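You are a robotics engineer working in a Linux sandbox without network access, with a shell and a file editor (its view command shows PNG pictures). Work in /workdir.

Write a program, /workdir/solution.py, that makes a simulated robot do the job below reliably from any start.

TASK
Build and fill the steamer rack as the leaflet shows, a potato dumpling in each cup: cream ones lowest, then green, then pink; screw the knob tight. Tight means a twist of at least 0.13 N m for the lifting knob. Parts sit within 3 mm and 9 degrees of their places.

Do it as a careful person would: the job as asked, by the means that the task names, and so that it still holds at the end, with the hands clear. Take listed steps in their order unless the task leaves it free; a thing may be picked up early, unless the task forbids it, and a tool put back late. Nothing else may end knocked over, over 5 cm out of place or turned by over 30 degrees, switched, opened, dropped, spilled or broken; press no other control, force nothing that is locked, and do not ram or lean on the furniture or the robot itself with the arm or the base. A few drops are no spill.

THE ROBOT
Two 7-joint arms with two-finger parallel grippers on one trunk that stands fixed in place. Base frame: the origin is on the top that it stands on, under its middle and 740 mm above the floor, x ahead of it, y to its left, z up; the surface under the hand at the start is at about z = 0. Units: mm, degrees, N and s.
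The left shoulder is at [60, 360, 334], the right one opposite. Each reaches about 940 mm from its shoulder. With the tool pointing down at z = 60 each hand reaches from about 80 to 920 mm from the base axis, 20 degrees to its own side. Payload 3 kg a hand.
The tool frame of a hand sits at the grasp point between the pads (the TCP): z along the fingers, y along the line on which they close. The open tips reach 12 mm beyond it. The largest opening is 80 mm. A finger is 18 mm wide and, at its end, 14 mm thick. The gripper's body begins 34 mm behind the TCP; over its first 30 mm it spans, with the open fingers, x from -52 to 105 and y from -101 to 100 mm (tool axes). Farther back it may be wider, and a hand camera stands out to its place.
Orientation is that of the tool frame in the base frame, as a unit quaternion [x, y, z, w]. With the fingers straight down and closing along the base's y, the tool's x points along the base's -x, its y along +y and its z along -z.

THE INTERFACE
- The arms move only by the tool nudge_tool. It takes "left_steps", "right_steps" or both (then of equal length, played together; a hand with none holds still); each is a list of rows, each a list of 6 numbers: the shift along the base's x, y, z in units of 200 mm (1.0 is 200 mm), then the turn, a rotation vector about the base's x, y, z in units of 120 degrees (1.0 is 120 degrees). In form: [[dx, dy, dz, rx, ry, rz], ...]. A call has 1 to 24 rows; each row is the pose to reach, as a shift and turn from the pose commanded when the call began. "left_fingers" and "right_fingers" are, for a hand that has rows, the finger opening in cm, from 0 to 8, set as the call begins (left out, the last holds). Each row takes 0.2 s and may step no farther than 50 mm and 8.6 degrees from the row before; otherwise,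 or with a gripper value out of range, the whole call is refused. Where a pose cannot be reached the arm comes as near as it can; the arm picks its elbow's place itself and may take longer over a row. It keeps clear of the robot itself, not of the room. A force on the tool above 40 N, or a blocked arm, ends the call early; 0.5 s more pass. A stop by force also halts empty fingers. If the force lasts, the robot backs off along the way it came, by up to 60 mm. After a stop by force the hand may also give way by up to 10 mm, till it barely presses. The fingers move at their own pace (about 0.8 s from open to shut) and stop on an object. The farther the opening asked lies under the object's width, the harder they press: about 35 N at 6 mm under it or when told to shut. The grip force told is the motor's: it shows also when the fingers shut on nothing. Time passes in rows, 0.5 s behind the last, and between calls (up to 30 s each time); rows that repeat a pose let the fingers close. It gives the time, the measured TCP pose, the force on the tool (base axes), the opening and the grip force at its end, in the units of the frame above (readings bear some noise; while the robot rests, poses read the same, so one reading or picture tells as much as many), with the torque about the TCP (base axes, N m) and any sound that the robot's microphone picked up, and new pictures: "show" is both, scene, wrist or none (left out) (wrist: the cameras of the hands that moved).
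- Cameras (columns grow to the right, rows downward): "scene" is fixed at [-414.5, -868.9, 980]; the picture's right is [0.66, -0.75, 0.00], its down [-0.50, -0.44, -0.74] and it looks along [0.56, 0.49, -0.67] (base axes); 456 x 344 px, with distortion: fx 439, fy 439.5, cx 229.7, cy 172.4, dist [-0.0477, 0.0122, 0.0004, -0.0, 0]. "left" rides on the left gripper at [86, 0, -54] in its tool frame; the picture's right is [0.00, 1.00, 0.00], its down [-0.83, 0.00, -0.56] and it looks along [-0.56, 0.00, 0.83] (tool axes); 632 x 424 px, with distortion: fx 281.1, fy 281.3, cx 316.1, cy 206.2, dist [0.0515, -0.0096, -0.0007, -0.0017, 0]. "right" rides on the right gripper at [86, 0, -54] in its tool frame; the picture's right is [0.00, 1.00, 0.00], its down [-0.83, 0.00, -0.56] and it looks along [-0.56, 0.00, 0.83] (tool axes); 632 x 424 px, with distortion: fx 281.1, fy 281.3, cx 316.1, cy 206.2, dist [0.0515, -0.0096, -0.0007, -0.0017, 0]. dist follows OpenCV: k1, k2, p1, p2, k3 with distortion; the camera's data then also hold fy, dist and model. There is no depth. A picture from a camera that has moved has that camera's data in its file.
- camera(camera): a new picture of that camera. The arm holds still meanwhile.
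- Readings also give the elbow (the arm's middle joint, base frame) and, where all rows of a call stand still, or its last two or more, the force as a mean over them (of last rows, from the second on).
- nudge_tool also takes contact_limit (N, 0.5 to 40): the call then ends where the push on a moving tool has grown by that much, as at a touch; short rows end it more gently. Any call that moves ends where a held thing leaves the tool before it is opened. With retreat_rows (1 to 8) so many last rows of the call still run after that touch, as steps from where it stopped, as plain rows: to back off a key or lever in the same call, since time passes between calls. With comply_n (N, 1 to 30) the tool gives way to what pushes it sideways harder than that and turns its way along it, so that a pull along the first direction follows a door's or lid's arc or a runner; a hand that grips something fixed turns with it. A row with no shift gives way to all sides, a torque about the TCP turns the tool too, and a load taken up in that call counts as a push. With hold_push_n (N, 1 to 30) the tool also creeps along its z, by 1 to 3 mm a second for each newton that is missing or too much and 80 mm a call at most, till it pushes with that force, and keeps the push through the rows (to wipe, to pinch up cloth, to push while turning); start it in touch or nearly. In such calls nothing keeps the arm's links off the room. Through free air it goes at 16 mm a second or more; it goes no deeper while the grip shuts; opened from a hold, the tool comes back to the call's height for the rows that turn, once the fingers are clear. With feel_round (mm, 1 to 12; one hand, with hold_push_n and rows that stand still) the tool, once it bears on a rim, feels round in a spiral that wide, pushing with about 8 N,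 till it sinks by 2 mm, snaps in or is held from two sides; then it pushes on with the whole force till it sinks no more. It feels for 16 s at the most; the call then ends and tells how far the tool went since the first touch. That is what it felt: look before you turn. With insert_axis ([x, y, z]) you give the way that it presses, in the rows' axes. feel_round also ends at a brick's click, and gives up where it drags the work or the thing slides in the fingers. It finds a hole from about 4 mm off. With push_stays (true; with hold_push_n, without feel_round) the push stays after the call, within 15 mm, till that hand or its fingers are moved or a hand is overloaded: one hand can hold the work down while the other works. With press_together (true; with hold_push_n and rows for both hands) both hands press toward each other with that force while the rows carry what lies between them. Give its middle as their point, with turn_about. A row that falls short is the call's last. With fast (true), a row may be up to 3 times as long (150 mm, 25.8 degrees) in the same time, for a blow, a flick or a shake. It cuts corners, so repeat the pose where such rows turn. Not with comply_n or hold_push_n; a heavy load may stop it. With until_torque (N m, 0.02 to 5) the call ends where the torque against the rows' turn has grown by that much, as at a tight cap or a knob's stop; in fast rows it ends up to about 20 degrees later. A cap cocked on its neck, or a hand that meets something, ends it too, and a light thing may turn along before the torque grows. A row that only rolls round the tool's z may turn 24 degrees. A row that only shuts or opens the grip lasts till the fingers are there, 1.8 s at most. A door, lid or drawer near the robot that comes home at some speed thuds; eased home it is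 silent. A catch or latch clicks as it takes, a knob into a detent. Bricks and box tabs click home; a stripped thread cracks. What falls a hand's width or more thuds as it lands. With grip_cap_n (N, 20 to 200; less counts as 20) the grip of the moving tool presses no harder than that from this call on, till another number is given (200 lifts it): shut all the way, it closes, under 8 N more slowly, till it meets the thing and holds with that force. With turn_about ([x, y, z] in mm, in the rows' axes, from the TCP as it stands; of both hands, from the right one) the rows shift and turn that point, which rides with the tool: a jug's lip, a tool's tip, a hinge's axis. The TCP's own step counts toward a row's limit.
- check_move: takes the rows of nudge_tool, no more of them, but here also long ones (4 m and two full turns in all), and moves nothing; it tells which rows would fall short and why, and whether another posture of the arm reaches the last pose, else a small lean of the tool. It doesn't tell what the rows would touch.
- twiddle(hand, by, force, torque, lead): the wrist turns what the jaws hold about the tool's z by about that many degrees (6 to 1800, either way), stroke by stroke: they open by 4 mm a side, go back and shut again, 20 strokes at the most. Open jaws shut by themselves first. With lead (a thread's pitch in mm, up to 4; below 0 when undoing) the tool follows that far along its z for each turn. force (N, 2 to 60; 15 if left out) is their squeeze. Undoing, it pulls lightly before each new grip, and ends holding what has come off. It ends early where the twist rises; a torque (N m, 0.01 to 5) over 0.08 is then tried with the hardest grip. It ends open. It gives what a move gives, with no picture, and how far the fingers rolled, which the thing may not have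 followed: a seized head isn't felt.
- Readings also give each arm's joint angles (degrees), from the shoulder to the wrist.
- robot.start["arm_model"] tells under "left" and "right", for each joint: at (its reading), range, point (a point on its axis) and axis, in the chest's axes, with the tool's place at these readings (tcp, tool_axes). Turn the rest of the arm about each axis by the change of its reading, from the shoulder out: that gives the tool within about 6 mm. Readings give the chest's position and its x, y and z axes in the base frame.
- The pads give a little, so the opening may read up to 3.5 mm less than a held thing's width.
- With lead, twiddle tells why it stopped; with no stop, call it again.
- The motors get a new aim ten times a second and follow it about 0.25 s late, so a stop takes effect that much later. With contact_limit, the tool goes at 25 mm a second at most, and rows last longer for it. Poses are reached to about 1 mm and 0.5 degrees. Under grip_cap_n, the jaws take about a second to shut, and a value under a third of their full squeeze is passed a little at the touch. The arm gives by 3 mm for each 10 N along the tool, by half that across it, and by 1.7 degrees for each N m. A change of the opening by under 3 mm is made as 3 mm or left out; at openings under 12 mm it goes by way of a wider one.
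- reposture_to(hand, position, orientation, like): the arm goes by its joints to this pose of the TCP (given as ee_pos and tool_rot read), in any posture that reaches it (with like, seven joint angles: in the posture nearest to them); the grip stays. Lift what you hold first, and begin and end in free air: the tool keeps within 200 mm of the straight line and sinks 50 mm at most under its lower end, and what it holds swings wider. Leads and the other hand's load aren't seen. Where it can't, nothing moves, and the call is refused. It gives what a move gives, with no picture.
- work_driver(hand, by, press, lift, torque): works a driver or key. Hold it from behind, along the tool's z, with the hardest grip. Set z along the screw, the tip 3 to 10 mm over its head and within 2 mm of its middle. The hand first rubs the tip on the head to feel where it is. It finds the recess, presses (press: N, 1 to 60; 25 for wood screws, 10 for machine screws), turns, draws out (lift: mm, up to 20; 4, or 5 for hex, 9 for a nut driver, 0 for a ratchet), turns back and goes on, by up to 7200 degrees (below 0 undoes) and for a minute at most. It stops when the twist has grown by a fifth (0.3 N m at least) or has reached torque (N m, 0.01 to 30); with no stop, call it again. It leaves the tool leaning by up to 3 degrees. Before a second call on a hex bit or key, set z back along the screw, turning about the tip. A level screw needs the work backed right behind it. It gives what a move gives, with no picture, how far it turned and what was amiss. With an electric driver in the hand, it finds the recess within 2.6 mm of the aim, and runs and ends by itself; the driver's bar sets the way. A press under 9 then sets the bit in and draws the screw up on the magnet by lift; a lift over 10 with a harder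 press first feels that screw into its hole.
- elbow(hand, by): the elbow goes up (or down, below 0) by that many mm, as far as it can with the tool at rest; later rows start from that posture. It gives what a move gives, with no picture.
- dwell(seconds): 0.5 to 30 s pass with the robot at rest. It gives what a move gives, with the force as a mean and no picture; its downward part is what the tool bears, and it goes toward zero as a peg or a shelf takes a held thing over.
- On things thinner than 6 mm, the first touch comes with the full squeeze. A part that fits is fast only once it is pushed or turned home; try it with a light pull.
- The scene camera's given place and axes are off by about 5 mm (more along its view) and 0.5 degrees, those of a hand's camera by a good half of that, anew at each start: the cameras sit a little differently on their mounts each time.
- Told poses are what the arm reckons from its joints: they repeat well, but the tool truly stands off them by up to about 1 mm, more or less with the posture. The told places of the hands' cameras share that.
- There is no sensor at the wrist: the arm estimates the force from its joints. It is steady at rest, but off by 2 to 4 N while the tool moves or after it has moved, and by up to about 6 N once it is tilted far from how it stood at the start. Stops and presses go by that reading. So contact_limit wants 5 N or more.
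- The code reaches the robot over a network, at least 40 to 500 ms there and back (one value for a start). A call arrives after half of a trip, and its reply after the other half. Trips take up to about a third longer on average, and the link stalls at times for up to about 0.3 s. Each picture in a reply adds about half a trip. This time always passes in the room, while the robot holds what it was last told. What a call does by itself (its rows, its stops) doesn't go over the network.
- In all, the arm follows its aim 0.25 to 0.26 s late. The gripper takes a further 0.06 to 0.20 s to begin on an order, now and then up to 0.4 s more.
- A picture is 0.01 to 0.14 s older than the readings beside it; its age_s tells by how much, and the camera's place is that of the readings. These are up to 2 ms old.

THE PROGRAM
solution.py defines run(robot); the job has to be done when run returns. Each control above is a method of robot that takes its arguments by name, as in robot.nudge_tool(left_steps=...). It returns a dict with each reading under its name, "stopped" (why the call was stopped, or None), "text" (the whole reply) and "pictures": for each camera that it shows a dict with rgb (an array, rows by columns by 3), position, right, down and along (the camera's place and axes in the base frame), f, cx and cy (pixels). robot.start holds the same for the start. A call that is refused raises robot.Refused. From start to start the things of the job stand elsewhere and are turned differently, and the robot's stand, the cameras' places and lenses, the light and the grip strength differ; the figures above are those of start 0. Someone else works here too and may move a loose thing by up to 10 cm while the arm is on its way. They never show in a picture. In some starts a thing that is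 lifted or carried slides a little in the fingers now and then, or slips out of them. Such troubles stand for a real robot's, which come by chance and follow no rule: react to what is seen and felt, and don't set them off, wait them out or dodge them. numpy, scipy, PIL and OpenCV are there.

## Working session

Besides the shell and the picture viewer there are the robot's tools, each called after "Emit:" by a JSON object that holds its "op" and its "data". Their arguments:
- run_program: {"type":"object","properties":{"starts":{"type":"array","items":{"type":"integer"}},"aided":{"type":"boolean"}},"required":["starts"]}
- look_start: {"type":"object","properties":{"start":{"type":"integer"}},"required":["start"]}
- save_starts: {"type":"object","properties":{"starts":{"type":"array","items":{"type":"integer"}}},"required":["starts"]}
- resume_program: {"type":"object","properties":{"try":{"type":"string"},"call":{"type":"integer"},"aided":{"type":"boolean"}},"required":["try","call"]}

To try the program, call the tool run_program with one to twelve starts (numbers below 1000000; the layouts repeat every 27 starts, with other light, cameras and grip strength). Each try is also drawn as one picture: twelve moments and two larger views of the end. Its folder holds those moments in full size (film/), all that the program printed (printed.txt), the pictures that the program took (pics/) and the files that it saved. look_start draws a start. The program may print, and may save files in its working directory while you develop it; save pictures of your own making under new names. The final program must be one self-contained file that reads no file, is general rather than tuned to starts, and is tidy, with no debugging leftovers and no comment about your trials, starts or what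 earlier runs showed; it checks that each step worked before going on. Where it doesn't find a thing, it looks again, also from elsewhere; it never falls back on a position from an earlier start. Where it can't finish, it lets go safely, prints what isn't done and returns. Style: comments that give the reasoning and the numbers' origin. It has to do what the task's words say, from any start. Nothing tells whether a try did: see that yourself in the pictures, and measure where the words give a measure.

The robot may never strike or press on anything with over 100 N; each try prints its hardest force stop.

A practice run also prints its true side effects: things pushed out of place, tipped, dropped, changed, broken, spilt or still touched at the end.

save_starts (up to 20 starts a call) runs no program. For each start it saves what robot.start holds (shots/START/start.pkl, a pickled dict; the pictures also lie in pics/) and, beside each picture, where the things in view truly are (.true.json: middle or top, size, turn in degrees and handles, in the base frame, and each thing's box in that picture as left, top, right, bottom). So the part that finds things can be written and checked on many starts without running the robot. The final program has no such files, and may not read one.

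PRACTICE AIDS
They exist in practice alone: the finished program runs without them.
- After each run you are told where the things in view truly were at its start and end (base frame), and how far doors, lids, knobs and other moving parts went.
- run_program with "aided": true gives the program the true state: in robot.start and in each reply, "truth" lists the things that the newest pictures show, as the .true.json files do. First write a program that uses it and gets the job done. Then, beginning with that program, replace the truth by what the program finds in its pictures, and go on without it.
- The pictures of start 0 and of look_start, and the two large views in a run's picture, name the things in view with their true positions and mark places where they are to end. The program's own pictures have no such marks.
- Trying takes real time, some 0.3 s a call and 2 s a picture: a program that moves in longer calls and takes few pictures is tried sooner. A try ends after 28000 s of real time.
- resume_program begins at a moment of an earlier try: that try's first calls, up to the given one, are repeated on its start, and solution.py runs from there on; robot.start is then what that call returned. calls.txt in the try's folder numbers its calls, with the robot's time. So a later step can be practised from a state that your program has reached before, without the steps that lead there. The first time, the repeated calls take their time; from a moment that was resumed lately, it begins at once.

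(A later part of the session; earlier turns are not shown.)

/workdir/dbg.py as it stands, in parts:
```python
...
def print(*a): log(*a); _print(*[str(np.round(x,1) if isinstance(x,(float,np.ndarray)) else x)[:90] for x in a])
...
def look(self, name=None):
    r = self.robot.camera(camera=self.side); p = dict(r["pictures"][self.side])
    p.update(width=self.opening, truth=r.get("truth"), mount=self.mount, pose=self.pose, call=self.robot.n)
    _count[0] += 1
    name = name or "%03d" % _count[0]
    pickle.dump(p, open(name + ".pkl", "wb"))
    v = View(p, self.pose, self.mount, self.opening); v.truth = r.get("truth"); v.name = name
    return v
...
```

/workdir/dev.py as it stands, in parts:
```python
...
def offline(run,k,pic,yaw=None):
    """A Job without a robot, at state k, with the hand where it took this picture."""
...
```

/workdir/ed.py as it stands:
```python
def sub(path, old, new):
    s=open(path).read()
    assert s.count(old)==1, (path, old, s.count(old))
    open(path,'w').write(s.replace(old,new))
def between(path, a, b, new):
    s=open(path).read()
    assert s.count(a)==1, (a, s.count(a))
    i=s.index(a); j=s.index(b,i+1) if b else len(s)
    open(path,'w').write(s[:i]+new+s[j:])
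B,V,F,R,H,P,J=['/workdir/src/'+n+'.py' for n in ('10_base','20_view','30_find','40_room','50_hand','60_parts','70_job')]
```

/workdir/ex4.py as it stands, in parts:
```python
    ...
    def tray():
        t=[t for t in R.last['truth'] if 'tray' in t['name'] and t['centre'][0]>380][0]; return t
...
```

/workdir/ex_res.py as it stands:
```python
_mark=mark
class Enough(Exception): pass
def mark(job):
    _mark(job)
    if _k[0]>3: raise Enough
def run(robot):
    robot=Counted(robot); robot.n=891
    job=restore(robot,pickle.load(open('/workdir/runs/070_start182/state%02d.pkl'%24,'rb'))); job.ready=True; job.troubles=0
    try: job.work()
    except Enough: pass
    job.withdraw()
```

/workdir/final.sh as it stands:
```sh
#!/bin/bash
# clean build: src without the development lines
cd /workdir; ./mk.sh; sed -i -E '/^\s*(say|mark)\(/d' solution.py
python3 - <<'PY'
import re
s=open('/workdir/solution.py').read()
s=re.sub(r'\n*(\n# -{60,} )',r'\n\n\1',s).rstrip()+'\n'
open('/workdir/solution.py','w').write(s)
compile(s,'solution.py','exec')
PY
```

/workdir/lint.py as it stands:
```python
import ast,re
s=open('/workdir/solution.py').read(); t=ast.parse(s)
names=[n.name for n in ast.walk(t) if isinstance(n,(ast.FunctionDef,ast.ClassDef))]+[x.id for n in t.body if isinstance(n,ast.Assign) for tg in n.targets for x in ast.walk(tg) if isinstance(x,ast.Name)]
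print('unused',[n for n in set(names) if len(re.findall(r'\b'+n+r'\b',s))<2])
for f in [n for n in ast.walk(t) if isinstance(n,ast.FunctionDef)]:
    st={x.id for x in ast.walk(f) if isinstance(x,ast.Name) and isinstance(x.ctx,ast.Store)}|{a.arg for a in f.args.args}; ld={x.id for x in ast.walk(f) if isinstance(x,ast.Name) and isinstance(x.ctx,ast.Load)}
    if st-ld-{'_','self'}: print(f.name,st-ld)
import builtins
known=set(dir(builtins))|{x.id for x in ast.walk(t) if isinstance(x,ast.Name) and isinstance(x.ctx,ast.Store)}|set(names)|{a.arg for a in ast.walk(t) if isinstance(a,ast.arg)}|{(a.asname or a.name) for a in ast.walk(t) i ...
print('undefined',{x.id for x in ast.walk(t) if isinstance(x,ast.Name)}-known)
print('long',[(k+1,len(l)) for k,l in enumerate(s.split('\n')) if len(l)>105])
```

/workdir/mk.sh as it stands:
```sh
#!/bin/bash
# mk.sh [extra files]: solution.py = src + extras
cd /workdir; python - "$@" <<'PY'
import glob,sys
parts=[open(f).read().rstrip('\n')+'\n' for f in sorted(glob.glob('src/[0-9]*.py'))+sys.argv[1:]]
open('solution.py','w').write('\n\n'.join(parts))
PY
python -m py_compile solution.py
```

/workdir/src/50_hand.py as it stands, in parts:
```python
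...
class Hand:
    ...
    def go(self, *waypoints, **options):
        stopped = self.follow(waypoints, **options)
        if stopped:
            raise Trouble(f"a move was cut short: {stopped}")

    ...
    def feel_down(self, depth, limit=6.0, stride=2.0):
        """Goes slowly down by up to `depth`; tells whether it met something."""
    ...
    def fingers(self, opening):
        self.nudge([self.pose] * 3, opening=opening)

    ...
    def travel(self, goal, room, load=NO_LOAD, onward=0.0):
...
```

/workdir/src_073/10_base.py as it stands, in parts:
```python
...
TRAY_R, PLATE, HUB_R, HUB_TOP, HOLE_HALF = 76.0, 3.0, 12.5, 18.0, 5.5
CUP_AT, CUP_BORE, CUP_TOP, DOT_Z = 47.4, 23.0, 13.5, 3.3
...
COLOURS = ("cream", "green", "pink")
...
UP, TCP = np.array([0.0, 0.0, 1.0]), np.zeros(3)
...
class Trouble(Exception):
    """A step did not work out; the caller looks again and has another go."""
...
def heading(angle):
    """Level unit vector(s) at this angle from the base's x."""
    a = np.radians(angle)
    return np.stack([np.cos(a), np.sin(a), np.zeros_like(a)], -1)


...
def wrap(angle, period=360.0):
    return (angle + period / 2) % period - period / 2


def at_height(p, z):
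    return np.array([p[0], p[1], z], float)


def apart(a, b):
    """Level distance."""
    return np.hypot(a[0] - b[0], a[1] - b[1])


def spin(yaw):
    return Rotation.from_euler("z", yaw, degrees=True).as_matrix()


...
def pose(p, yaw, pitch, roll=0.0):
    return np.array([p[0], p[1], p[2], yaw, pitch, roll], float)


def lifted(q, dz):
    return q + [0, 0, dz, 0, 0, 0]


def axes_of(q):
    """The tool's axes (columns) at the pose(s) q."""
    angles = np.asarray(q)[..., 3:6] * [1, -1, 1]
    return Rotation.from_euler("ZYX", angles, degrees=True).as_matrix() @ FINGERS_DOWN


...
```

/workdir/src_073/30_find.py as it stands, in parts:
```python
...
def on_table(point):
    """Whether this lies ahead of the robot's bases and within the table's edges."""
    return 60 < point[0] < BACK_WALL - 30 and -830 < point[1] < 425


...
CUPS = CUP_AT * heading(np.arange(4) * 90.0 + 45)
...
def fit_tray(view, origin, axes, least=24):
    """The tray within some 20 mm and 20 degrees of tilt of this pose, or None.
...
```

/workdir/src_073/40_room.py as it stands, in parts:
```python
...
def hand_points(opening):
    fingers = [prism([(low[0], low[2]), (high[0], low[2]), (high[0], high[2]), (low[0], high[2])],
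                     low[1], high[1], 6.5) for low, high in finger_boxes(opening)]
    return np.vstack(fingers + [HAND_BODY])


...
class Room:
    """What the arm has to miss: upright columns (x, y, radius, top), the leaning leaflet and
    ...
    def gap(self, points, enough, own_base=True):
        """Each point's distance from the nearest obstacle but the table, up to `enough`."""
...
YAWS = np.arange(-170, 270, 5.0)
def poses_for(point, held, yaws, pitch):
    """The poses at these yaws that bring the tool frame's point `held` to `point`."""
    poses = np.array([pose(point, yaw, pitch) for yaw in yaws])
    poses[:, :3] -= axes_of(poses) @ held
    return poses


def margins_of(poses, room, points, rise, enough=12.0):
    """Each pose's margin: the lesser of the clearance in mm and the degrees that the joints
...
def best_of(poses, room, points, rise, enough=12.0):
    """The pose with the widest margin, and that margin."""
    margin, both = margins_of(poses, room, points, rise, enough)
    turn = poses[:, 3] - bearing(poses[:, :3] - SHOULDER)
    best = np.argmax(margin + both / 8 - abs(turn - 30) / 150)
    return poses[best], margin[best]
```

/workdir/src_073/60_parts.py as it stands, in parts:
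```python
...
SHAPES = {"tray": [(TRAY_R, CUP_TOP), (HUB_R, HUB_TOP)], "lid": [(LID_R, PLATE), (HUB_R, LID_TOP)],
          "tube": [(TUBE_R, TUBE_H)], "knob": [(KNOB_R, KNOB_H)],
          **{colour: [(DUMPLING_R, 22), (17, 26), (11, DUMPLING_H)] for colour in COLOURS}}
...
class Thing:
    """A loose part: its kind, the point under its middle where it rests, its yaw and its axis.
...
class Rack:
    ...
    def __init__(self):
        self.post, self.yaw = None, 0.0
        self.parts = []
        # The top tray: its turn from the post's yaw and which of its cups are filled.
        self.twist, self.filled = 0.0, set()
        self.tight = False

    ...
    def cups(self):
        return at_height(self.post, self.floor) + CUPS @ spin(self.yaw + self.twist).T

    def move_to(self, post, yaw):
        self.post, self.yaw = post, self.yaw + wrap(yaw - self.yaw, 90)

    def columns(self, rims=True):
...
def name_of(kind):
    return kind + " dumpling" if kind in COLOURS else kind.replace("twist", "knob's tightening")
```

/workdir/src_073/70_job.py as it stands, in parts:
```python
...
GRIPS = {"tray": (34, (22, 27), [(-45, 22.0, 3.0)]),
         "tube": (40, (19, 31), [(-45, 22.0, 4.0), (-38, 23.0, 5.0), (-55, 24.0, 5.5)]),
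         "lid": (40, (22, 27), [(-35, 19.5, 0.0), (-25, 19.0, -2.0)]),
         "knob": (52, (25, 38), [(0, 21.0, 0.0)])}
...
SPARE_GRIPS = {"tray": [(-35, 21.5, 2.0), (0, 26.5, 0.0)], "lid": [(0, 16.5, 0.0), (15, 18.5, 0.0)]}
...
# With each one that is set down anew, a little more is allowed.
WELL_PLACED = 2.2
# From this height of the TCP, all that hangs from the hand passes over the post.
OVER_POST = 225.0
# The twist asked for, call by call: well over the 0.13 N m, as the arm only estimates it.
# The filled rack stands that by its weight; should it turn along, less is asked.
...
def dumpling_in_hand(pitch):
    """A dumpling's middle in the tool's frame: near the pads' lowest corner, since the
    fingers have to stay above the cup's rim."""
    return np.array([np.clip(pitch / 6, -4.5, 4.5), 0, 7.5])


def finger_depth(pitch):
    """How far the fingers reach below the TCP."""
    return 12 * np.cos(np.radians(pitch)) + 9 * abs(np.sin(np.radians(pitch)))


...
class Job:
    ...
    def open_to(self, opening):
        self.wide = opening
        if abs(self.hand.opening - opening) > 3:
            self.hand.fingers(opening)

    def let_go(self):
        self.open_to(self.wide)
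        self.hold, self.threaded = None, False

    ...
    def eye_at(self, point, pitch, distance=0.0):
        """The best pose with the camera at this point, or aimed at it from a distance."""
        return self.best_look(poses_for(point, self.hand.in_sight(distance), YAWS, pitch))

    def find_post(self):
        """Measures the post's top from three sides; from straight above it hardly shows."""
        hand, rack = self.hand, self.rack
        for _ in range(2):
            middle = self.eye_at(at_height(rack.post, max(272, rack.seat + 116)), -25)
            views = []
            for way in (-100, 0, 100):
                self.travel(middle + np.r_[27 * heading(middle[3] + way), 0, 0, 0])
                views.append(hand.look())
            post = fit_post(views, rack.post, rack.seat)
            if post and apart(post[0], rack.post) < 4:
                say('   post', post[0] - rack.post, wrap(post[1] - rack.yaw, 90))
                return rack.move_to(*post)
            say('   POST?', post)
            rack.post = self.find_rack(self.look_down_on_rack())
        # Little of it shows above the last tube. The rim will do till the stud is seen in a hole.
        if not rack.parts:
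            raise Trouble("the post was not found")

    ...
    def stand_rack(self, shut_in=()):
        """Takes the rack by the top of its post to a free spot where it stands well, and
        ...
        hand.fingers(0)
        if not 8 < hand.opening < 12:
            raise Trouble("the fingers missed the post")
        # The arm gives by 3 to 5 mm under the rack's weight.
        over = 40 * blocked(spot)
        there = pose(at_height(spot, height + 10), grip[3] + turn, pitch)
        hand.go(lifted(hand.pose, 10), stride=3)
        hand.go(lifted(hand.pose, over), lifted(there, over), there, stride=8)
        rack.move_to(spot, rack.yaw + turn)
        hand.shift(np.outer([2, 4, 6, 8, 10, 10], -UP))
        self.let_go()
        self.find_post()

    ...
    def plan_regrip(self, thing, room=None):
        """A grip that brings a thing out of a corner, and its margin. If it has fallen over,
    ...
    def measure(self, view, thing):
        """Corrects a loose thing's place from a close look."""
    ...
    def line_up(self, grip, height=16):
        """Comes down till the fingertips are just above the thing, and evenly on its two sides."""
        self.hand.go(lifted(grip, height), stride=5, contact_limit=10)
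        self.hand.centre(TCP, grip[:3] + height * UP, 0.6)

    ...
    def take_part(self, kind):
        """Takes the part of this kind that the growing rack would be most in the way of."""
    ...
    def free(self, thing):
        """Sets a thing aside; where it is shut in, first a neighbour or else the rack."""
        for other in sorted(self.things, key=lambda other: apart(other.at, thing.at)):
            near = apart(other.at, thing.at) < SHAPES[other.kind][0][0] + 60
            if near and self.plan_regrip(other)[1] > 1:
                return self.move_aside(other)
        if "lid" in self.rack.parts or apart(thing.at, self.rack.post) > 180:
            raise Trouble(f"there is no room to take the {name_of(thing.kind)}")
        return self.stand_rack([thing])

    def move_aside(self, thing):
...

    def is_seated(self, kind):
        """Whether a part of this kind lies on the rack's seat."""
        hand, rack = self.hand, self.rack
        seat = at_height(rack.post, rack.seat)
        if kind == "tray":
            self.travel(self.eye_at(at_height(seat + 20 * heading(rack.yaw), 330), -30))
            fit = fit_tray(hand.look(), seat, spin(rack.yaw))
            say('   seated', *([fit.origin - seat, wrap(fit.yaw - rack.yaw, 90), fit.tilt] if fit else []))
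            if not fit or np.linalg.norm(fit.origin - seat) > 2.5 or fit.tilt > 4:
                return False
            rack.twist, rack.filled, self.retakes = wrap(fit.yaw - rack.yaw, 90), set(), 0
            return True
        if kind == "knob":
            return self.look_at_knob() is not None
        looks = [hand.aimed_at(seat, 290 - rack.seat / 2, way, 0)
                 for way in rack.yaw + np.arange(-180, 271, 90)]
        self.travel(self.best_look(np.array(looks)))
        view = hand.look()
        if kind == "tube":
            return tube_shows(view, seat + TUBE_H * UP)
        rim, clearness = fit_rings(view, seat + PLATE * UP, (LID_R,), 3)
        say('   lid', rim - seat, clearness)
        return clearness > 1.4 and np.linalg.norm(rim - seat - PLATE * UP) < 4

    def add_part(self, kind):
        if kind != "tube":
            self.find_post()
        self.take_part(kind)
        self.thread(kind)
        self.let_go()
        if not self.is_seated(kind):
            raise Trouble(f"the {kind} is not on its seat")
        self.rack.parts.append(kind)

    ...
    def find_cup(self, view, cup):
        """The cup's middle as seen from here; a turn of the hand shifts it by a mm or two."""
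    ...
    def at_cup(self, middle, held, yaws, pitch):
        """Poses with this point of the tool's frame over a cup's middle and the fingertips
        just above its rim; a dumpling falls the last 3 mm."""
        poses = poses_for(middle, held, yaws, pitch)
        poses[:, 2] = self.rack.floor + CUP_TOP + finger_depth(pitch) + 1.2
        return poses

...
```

```bash
cd /workdir; cat > t113.py <<'E'
from dev import *
room=Room([],None); rng=np.random.default_rng(0)
def best(at,yaws,grips,op):
    m=-99
    for pitch,height,short in grips:
        held=axes_of(pose(UP,0,pitch)).T@[-short,0,-height]
        m=max(m,best_of(poses_for(at,held,yaws,pitch),room,hand_points(op),50)[1])
        if m>2: break
    return m
res=[]
while len(res)<260:
    at=np.array([rng.uniform(170,280),rng.uniform(167,207),0])+rng.uniform(30,100)*heading(rng.uniform(0,360))
    if apart(at,[60,360])<160 or apart(at,[0,0])<155: continue
    yaw=rng.uniform(0,90); y4=yaw+np.arange(-270,361,90)
    A=best(at,y4,GRIPS['tray'][2]+SPARE_GRIPS['tray'],34)
    B=C=D=9
    if A<2:
        B=best(at,YAWS,[(0,26.5,0)],34); C=best(at,y4,[(25,22,-1),(35,22,-2)],34)
        D=max(best(at+c,YAWS[::2],[(-25,21,0),(0,18,0)],0) for c in CUPS@spin(yaw).T)
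    res.append((*at[:2],yaw,A,B,C,D))
r=np.array(res); f=r[:,3]<2
print('fail A',f.mean(),'A+B',(f&(r[:,4]<2)).mean(),'A+C',(f&(r[:,5]<2)).mean(),'A+B+C',(f&(r[:,4]<2)&(r[:,5]<2)).mean(),'A+D',(f&(r[:,6]<2)).mean())
print(r[f&((r[:,4]<2)|(r[:,6]<2))].round(0).astype(int)[:24].tolist())
E
time python3 t113.py
```

```text
fail A 0.057692307692307696 A+B 0.057692307692307696 A+C 0.011538461538461539 A+B+C 0.011538461538461539 A+D 0.0
[[103, 203, 15, -16, -15, -33, 9], [167, 199, 46, -5, -4, 11, 11], [155, 217, 36, -6, -6, 6, 11], [182, 217, 52, -2, -1, 11, 11], [195, 222, 38, 2, 1, 9, 11], [114, 196, 18, -15, -13, -23, 11], [162, 228, 27, -5, -4, 5, 11], [131, 160, 59, 2, -10, 5, 11], [124, 177, 17, 0, -11, -2, 11], [186, 208, 52, -1, -1, 11, 11], [164, 204, 54, -5, -5, 11, 11], [143, 184, 55, -9, -8, 7, 11], [124, 170, 39, -8, -11, 6, 11], [185, 260, 42, 1, 1, 4, 11], [152, 201, 21, -5, -7, 7, 11]]
real	0m3.487s
user	0m3.600s
sys	0m0.032s
```

```bash
cd /workdir; cat > t114.py <<'E'
from dev import *
say=lambda *a:None
rng=np.random.default_rng(1); out={}
runs=sorted(glob.glob('runs/072*')+glob.glob('runs/070*'))
for r in runs:
    r=r[5:]; job=offline(r,0,'009'); job.hand.opening=40
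    job.rack.post=np.array([389.,-200,0])
    for th in list(job.things):
        if th.kind=='tray': continue
        if th.kind in COLOURS and rng.random()<0.6: continue
        home=th.at.copy(); th.axis=UP
        for _ in range(5 if th.kind in('lid','knob') else 2):
            th.at=home+rng.uniform(40,100)*heading(rng.uniform(0,360))
            room=Room([],job.leaflet); R=SHAPES[th.kind][0][0]
            if room.gap(th.at[None]+UP,200)[0]<R: continue
            m=job.plan_regrip(th,room)[1]
            k='dump' if th.kind in COLOURS else th.kind
            out.setdefault(k,[]).append((*th.at[:2],m,on_table(th.at)))
        th.at=home
for k,v in out.items():
    v=np.array(v); f=(v[:,2]<1.01)|(v[:,3]==0); print(k,len(v),f.mean().round(3),v[f,:3].round().astype(int).tolist()[:14])
E
time python3 t114.py
```

```text
dump 240 0.0 []
lid 117 0.0 []
tube 142 0.0 []
knob 103 0.0 []
real	0m56.271s
user	0m56.307s
sys	0m0.080s
```

```bash
cd /workdir; cat > e11.py <<'E'
from ed import *
# the post's yaw
sub(P,"""        self.post, self.yaw = None, 0.0
""","""        # The post's place and yaw, and where it stood when that yaw was measured.
        self.post, self.yaw, self.gauged_at = None, 0.0, None
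""")
sub(J,"""                return rack.move_to(*post)
""","""                # Dumplings mirrored in the post slant its edges by up to 6 degrees, so the
                # yaw of the bare post holds till the rack is moved.
                known = rack.parts and apart(post[0], rack.gauged_at) < 4
                rack.move_to(post[0], rack.yaw if known else post[1])
                return
""")
sub(P,"""        self.post, self.yaw = post, self.yaw + wrap(yaw - self.yaw, 90)
""","""        self.post = self.gauged_at = post
        self.yaw += wrap(yaw - self.yaw, 90)
""")
sub(J,"""        rack.move_to(spot, rack.yaw + turn)
""","""        rack.move_to(spot, rack.yaw + turn)
""")
# dragging
sub(J,"""        if "lid" in self.rack.parts or apart(thing.at, self.rack.post) > 180:
            raise Trouble(f"there is no room to take the {name_of(thing.kind)}")
        return self.stand_rack([thing])
""","""        if "lid" not in self.rack.parts and apart(thing.at, self.rack.post) < 180:
            return self.stand_rack([thing])
        if thing.kind == "tray":
            return self.drag(thing)
        raise Trouble(f"there is no room to take the {name_of(thing.kind)}")

    def drag(self, tray):
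        \"\"\"Pulls a tray out of a corner with the shut fingers in a cup, which works at any yaw
        of the hand. Pulled along its spoke the tray does not turn; it lags by 10 mm of play.\"\"\"
        hand, room, plans = self.hand, self.room([tray]), []
        self.travel(self.eye_at(tray.at, -34, 260))
        self.measure(hand.look(), tray)
        for spoke, far, pitch in product(CUPS @ spin(tray.yaw).T / CUP_AT, (50, 90, 130), (0, -25)):
            starts = poses_for(tray.at + CUP_AT * spoke, dumpling_in_hand(pitch), YAWS, pitch)
            starts[:, 2] = tray.at[2] + DOT_Z + 3 + finger_depth(pitch)
            ends = starts + np.r_[(far + 10) * spoke, 0, 0, 0]
            margins = np.minimum(*(margins_of(q, room, hand_points(0), 50)[0] for q in (starts, ends)))
            there, best = Thing("tray", at_height(tray.at + far * spoke, 0), tray.yaw), margins.argmax()
            free = room.gap(np.linspace(tray.at, there.at, 4)[1:] + UP, 2 * TRAY_R).min() - TRAY_R
            margin = min(margins[best], free + 5, self.plan_regrip(there, room)[1], 8)
            plans.append((margin - far / 200, starts[best], ends[best], there.at))
        merit, start, end, at = max(plans, key=lambda plan: plan[0])
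        say('   drag', tray.at, at, merit, start)
        if merit < 1:
            raise Trouble("there is no room to take the tray")
        self.open_to(0)
        self.travel(lifted(start, 32), 32)
        hand.go(start, stride=5, contact_limit=10)
        hand.go(end, stride=5, contact_limit=15)
        tray.at = at
        hand.go(lifted(end, 30), stride=8)
""")
# squaring
sub(J,"""    def is_seated(self, kind):
        \"\"\"Whether a part of this kind lies on the rack's seat.\"\"\"
        hand, rack = self.hand, self.rack
        seat = at_height(rack.post, rack.seat)
        if kind == "tray":
            self.travel(self.eye_at(at_height(seat + 20 * heading(rack.yaw), 330), -30))
            fit = fit_tray(hand.look(), seat, spin(rack.yaw))
            say('   seated', *([fit.origin - seat, wrap(fit.yaw - rack.yaw, 90), fit.tilt] if fit else []))
            if not fit or np.linalg.norm(fit.origin - seat) > 2.5 or fit.tilt > 4:
                return False
            rack.twist, rack.filled, self.retakes = wrap(fit.yaw - rack.yaw, 90), set(), 0
            return True
""","""    def tray_lies_at(self, seat):
        \"\"\"Whether an empty tray lies level at this point of the post; notes its twist.\"\"\"
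        rack = self.rack
        self.travel(self.eye_at(at_height(seat + 20 * heading(rack.yaw), 330), -30))
        fit = fit_tray(self.hand.look(), seat, spin(rack.yaw))
        say('   seated', *([fit.origin - seat, wrap(fit.yaw - rack.yaw, 90), fit.tilt] if fit else []))
        if not fit or np.linalg.norm(fit.origin - seat) > 2.5 or fit.tilt > 4:
            return False
        rack.twist, rack.filled, self.retakes = wrap(fit.yaw - rack.yaw, 90), set(), 0
        return True

    def square_up(self):
        \"\"\"Turns the top tray square to the post: the jaws shut round a cup, across the place
        where it belongs. The cup is 50 mm wide and up to 5 mm off that place.\"\"\"
        hand, rack, pitch, opening = self.hand, self.rack, -45, 66
        hub = at_height(rack.post, rack.floor)
        grips = np.vstack([self.at_cup(hub + CUP_AT * heading(way), dumpling_in_hand(pitch), [way], pitch)
                           for way in rack.yaw + np.arange(-225, 316, 90)])
        grip, margin = best_of(lifted(grips, -7), self.room(rims=False), hand_points(opening), 60)
        say('   square up', rack.twist, grip, margin)
        if margin < 1:
            return
        cup = np.argmin([apart(middle, grip) for middle in rack.cups()])
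        self.open_to(opening)
        self.travel(lifted(grip, 32), 32)
        grip[:3] += self.find_cup(hand.look(), cup) - rack.cups()[cup]
        self.line_up(grip)
        if hand.feel_down(hand.pose[2] - grip[2], 8):
            raise Trouble("the fingers met something beside the cup")
        hand.fingers(0)
        self.let_go()
        if not self.tray_lies_at(hub):
            raise Trouble("the tray is not on its seat")

    def is_seated(self, kind):
        \"\"\"Whether a part of this kind lies on the rack's seat.\"\"\"
        hand, rack = self.hand, self.rack
        seat = at_height(rack.post, rack.seat)
        if kind == "tray":
            return self.tray_lies_at(seat)
""")
sub(J,"""        if kind != "tube":
            self.find_post()
        self.take_part(kind)
""","""        if kind != "tube":
            self.find_post()
        # Squaring is a nicety, and is given up if it makes trouble.
        elif abs(self.rack.twist) > WELL_SQUARED and self.troubles < 3:
            self.square_up()
        self.take_part(kind)
""")
sub(J,"""WELL_PLACED = 2.2
""","""WELL_PLACED = 2.2
# A tray has 6 degrees of play on the post; this much twist shifts its cups by a millimetre.
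WELL_SQUARED = 1.2
""")
E
python3 e11.py; grep -n "rack.__dict__\|def restore" -A6 dbg.py | head -30; ./final.sh; python3 lint.py; grep -n "^# 3 \|^# 2 " runs/072_start194/log.txt runs/070_start177/log.txt runs/066_start170/log.txt;  grep -n "^# 9 " runs/070_start184/log.txt; grep -n "camera" runs/073_start301/calls.txt | sed -n '110,140p' | tr '\n' ' ' | cut -c1-700
```

```text
45:    st = dict(table=job.table, leaflet=job.leaflet, board=job.board, things=[t.__dict__ for t in job.things], rack=job.rack.__dict__, mount=job.hand.mount, yaw=job.hand.pose[3])
46-    pickle.dump(st, open("state%02d.pkl" % k, "wb"))
47:def restore(robot, st):
48-    prime(robot); job = Job(robot)
49-    job.table, job.leaflet, job.board = st["table"], st["leaflet"], st["board"]
50:    job.shunned=[]; job.things = [Thing(**{k:v for k,v in t.items() if k!="shifted"}) for t in st["things"]]; job.rack.__dict__.update(st["rack"])
51-    job.hand.mount = st["mount"]; job.hand.pose[3] = st["yaw"] + wrap(job.hand.pose[3] - st["yaw"])
52-    return job
53-def say(*a): log(*[np.round(x,2) if isinstance(x,(float,np.floating)) else {k:round(float(v),1) for k,v in x.items()} if isinstance(x,dict) else x for x in a])
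54-import time
55-_k=[0]
56-def mark(job):
unused []
undefined set()
long [(2164, 106)]
runs/072_start194/log.txt:13:# 2 tray call 87 pic 19 t 145.9 cpu 14
runs/072_start194/log.txt:28:# 3 tube call 143 pic 32 t 233.7 cpu 19
runs/070_start177/log.txt:13:# 2 tray call 90 pic 19 t 171.0 cpu 14
runs/070_start177/log.txt:28:# 3 tube call 149 pic 32 t 271.6 cpu 19
runs/066_start170/log.txt:12:# 2 tray call 98 pic 25 t 140.3 cpu 17
runs/066_start170/log.txt:17:# 3 tray call 124 pic 28 t 194.3 cpu 19
108:# 9 tube call 347 pic 73 t 628.6 cpu 40
556:556 830.2 s camera 561:561 837.4 s camera 565:565 841.1 s camera 569:569 846.1 s camera 572:572 848.5 s camera 575:575 850.2 s camera 578:578 852.0 s camera 581:581 854.9 s camera 584:584 857.2 s camera 587:587 859.8 s camera 592:592 867.2 s camera 596:596 872.9 s camera 599:599 876.9 s camera 602:602 879.9 s camera 605:605 882.9 s camera 609:609 892.8 s camera 613:613 900.4 s camera 616:616 904.2 s camera 619:619 909.0 s camera 622:622 910.8 s camera 625:625 912.5 s camera 629:629 918.6 s camera 634:634 924.8 s camera 637:637 927.1 s camera 640:640 928.9 s camera 643:643 930.7 s camera 646:646 933.6 s camera 649:649 936.1 s camera 652:652 938.8 s camera 657:657 946.1 s camera 661:661 95
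```

```bash
cd /workdir && ls src && cat final.sh && cat res.sh && cat dbg.py && grep -n "def square_up" -A75 src/70_job* | head -150
```

```text
10_base.py
20_view.py
30_find.py
40_room.py
50_hand.py
60_parts.py
70_job.py
#!/bin/bash
# clean build: src without the development lines
cd /workdir; ./mk.sh; sed -i -E '/^\s*(say|mark)\(/d' solution.py
python3 - <<'PY'
import re
s=open('/workdir/solution.py').read()
s=re.sub(r'\n*(\n# -{60,} )',r'\n\n\1',s).rstrip()+'\n'
open('/workdir/solution.py','w').write(s)
compile(s,'solution.py','exec')
PY
#!/bin/bash
# res.sh RUN K TROUBLES STEPS CALL [extra]: dev build that resumes at state K of RUN and does so many marks
cd /workdir; cat > ex_res.py <<EOT
_mark=mark
class Enough(Exception): pass
def mark(job):
    _mark(job)
    if _k[0]>$4: raise Enough
def run(robot):
    robot=Counted(robot); robot.n=$5
    job=restore(robot,pickle.load(open('/workdir/runs/$1/state%02d.pkl'%$2,'rb'))); job.ready=True; job.troubles=$3
    try: job.work()
    except Enough: pass
    job.withdraw()
EOT
./mk.sh dbg.py $6 ex_res.py

# ---- development only
import pickle
_print=print
def log(*a): _print(*a, file=open("log.txt","a"))
def print(*a): log(*a); _print(*[str(np.round(x,1) if isinstance(x,(float,np.ndarray)) else x)[:90] for x in a])
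np.set_printoptions(suppress=True, precision=2, linewidth=200)
_look = Hand.look
_count = [0]
def look(self, name=None):
    r = self.robot.camera(camera=self.side); p = dict(r["pictures"][self.side])
    p.update(width=self.opening, truth=r.get("truth"), mount=self.mount, pose=self.pose, call=self.robot.n)
    _count[0] += 1
    name = name or "%03d" % _count[0]
    pickle.dump(p, open(name + ".pkl", "wb"))
    v = View(p, self.pose, self.mount, self.opening); v.truth = r.get("truth"); v.name = name
    return v
Hand.look = look
def sh(H, tag): print(tag, H.pose, "F", H.force, "w", H.opening, H.grip)
def truth(v, k): return [t for t in v.truth if k in t["name"]]
def tr(v, *ks):
    for k in ks:
        for t in truth(v, k): print("     T", t["name"], t["centre"], t["yaw"], t["tilt"])
def prime(robot):
    s = dict(robot.dwell(seconds=0.5)); p = robot.camera(camera="right")["pictures"]["right"]
    s["pictures"] = dict(right=p, left=p); robot.start = s
class Counted:
    def __init__(s, robot): s._r = robot; s.n = 0; s.t = 0; s.start = robot.start; s.Refused = robot.Refused
    def __getattr__(s, k):
        f = getattr(s._r, k)
        def g(**a):
            s.n += 1; r = f(**a)
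            if isinstance(r, dict) and k != "check_move":
                x = {q: v for q, v in r.items() if not q.startswith(("left", "right", "chest", "stopped in", "stops so", "hardest")) and q not in ("t", "taken", "text", "pictures", "truth", "fingers rolled", "strokes") and v is not None}
                if x and not (list(x) == ["stopped"] and "contact_limit" in a and "force" in x["stopped"]): log("  !", s.n, k, r.get("t"), str(x)[:260])
                if "t" in r: s.t = r["t"]
                if "right_elbow" in r:
                    s.last = r
                    open("arm.txt", "a").write(" ".join("%.3f" % v for v in [s.n, s.t, *r["right_ee_pos"], *r["right_tool_rot"], *r["right_joint angles"], *r["right_elbow"], r["right_width"], r["right_grasp_force"], *r["right_wrist_force"]]) + "\n")
            elif k == "check_move" and "fall short" in r["text"]: open("refused.txt", "a").write("%d %s\n" % (s.n, r["text"][:700].replace("\n", " ")))
            return r
        return g
def keep(job, k, n):
    import copy
    st = dict(table=job.table, leaflet=job.leaflet, board=job.board, things=[t.__dict__ for t in job.things], rack=job.rack.__dict__, mount=job.hand.mount, yaw=job.hand.pose[3])
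    pickle.dump(st, open("state%02d.pkl" % k, "wb"))
def restore(robot, st):
    prime(robot); job = Job(robot)
    job.table, job.leaflet, job.board = st["table"], st["leaflet"], st["board"]
    job.shunned=[]; job.things = [Thing(**{k:v for k,v in t.items() if k!="shifted"}) for t in st["things"]]; job.rack.__dict__.update(st["rack"])
    job.hand.mount = st["mount"]; job.hand.pose[3] = st["yaw"] + wrap(job.hand.pose[3] - st["yaw"])
    return job
def say(*a): log(*[np.round(x,2) if isinstance(x,(float,np.floating)) else {k:round(float(v),1) for k,v in x.items()} if isinstance(x,dict) else x for x in a])
import time
_k=[0]
def mark(job):
    keep(job,_k[0],0); log('#',_k[0],job.rack.next,'call',job.robot.n,'pic',_count[0],'t',job.robot.t,'cpu',int(time.process_time())); _k[0]+=1
_run=run
def run(robot): _run(Counted(robot))

_note0=Hand.note
def _note(self,reply):
    self.grip=reply[self.side+"_grasp_force"]; self.force=np.array(reply[self.side+"_wrist_force"])
    return _note0(self,reply)
Hand.note=_note
764:    def square_up(self):
765-        """Turns the top tray square to the post: the jaws shut round a cup, across the place
766-        where it belongs. The cup is 50 mm wide and up to 5 mm off that place."""
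767-        hand, rack, pitch, opening = self.hand, self.rack, -45, 66
768-        hub = at_height(rack.post, rack.floor)
769-        grips = np.vstack([self.at_cup(hub + CUP_AT * heading(way), dumpling_in_hand(pitch), [way], pitch)
770-                           for way in rack.yaw + np.arange(-225, 316, 90)])
771-        grip, margin = best_of(lifted(grips, -7), self.room(rims=False), hand_points(opening), 60)
772-        say('   square up', rack.twist, grip, margin)
773-        if margin < 1:
774-            return
775-        cup = np.argmin([apart(middle, grip) for middle in rack.cups()])
776-        self.open_to(opening)
777-        self.travel(lifted(grip, 32), 32)
778-        grip[:3] += self.find_cup(hand.look(), cup) - rack.cups()[cup]
779-        self.line_up(grip)
780-        if hand.feel_down(hand.pose[2] - grip[2], 8):
781-            raise Trouble("the fingers met something beside the cup")
782-        hand.fingers(0)
783-        self.let_go()
784-        if not self.tray_lies_at(hub):
785-            raise Trouble("the tray is not on its seat")
786-
787-    def is_seated(self, kind):
788-        """Whether a part of this kind lies on the rack's seat."""
789-        hand, rack = self.hand, self.rack
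790-        seat = at_height(rack.post, rack.seat)
791-        if kind == "tray":
792-            return self.tray_lies_at(seat)
793-        if kind == "knob":
794-            return self.look_at_knob() is not None
795-        looks = [hand.aimed_at(seat, 290 - rack.seat / 2, way, 0)
796-                 for way in rack.yaw + np.arange(-180, 271, 90)]
797-        self.travel(self.best_look(np.array(looks)))
798-        view = hand.look()
799-        if kind == "tube":
800-            return tube_shows(view, seat + TUBE_H * UP)
801-        rim, clearness = fit_rings(view, seat + PLATE * UP, (LID_R,), 3)
802-        say('   lid', rim - seat, clearness)
803-        return clearness > 1.4 and np.linalg.norm(rim - seat - PLATE * UP) < 4
804-
805-    def add_part(self, kind):
806-        if kind != "tube":
807-            self.find_post()
808-        # Squaring is a nicety, and is given up if it makes trouble.
809-        elif abs(self.rack.twist) > WELL_SQUARED and self.troubles < 3:
810-            self.square_up()
811-        self.take_part(kind)
812-        self.thread(kind)
813-        self.let_go()
814-        if not self.is_seated(kind):
815-            raise Trouble(f"the {kind} is not on its seat")
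816-        self.rack.parts.append(kind)
817-
818-    # ------------------------------------------------------------ dumplings
819-
820-    def plan_dumpling(self, colour):
821-        """The next cup, its dumpling, and the poses to take it and to set it down, which are
822-        None if there are none.
823-
824-        A dumpling stays upright if both poses have the same pitch. The cups on the robot's
825-        side and the dumplings near its shoulder allow few pitches, so all are matched up."""
826-        rack, dumplings = self.rack, self.loose(colour)
827-        # One that lies astray on the tray is in the way, and so goes first.
828-        dumplings = [d for d in dumplings if d.on_tray][:1] or dumplings
829-        room = self.room(dumplings if len(dumplings) == 1 else (), rims=False)
830-        grips = {(dumpling, pitch): self.plan_grip(dumpling, pitch)
831-                 for dumpling in dumplings for pitch in DUMPLING_PITCHES}
832-        cups, plans = sorted(set(range(4)) - rack.filled), {}
833-        cups = [cup for cup in cups if apart(rack.cups()[cup], dumplings[0].at) < 10] or cups
834-        for cup in cups:
835-            places = {pitch: best_of(self.at_cup(rack.cups()[cup], dumpling_in_hand(pitch), YAWS, pitch),
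836-                                     room, hand_points(DUMPLING_OPEN), OVER_POST - rack.floor - 20)
837-                      for pitch in DUMPLING_PITCHES}
838-            for dumpling in dumplings:
839-                options = [(min(here, there, 7) + (here + there) / 20 - abs(lean - pitch) / 4
```

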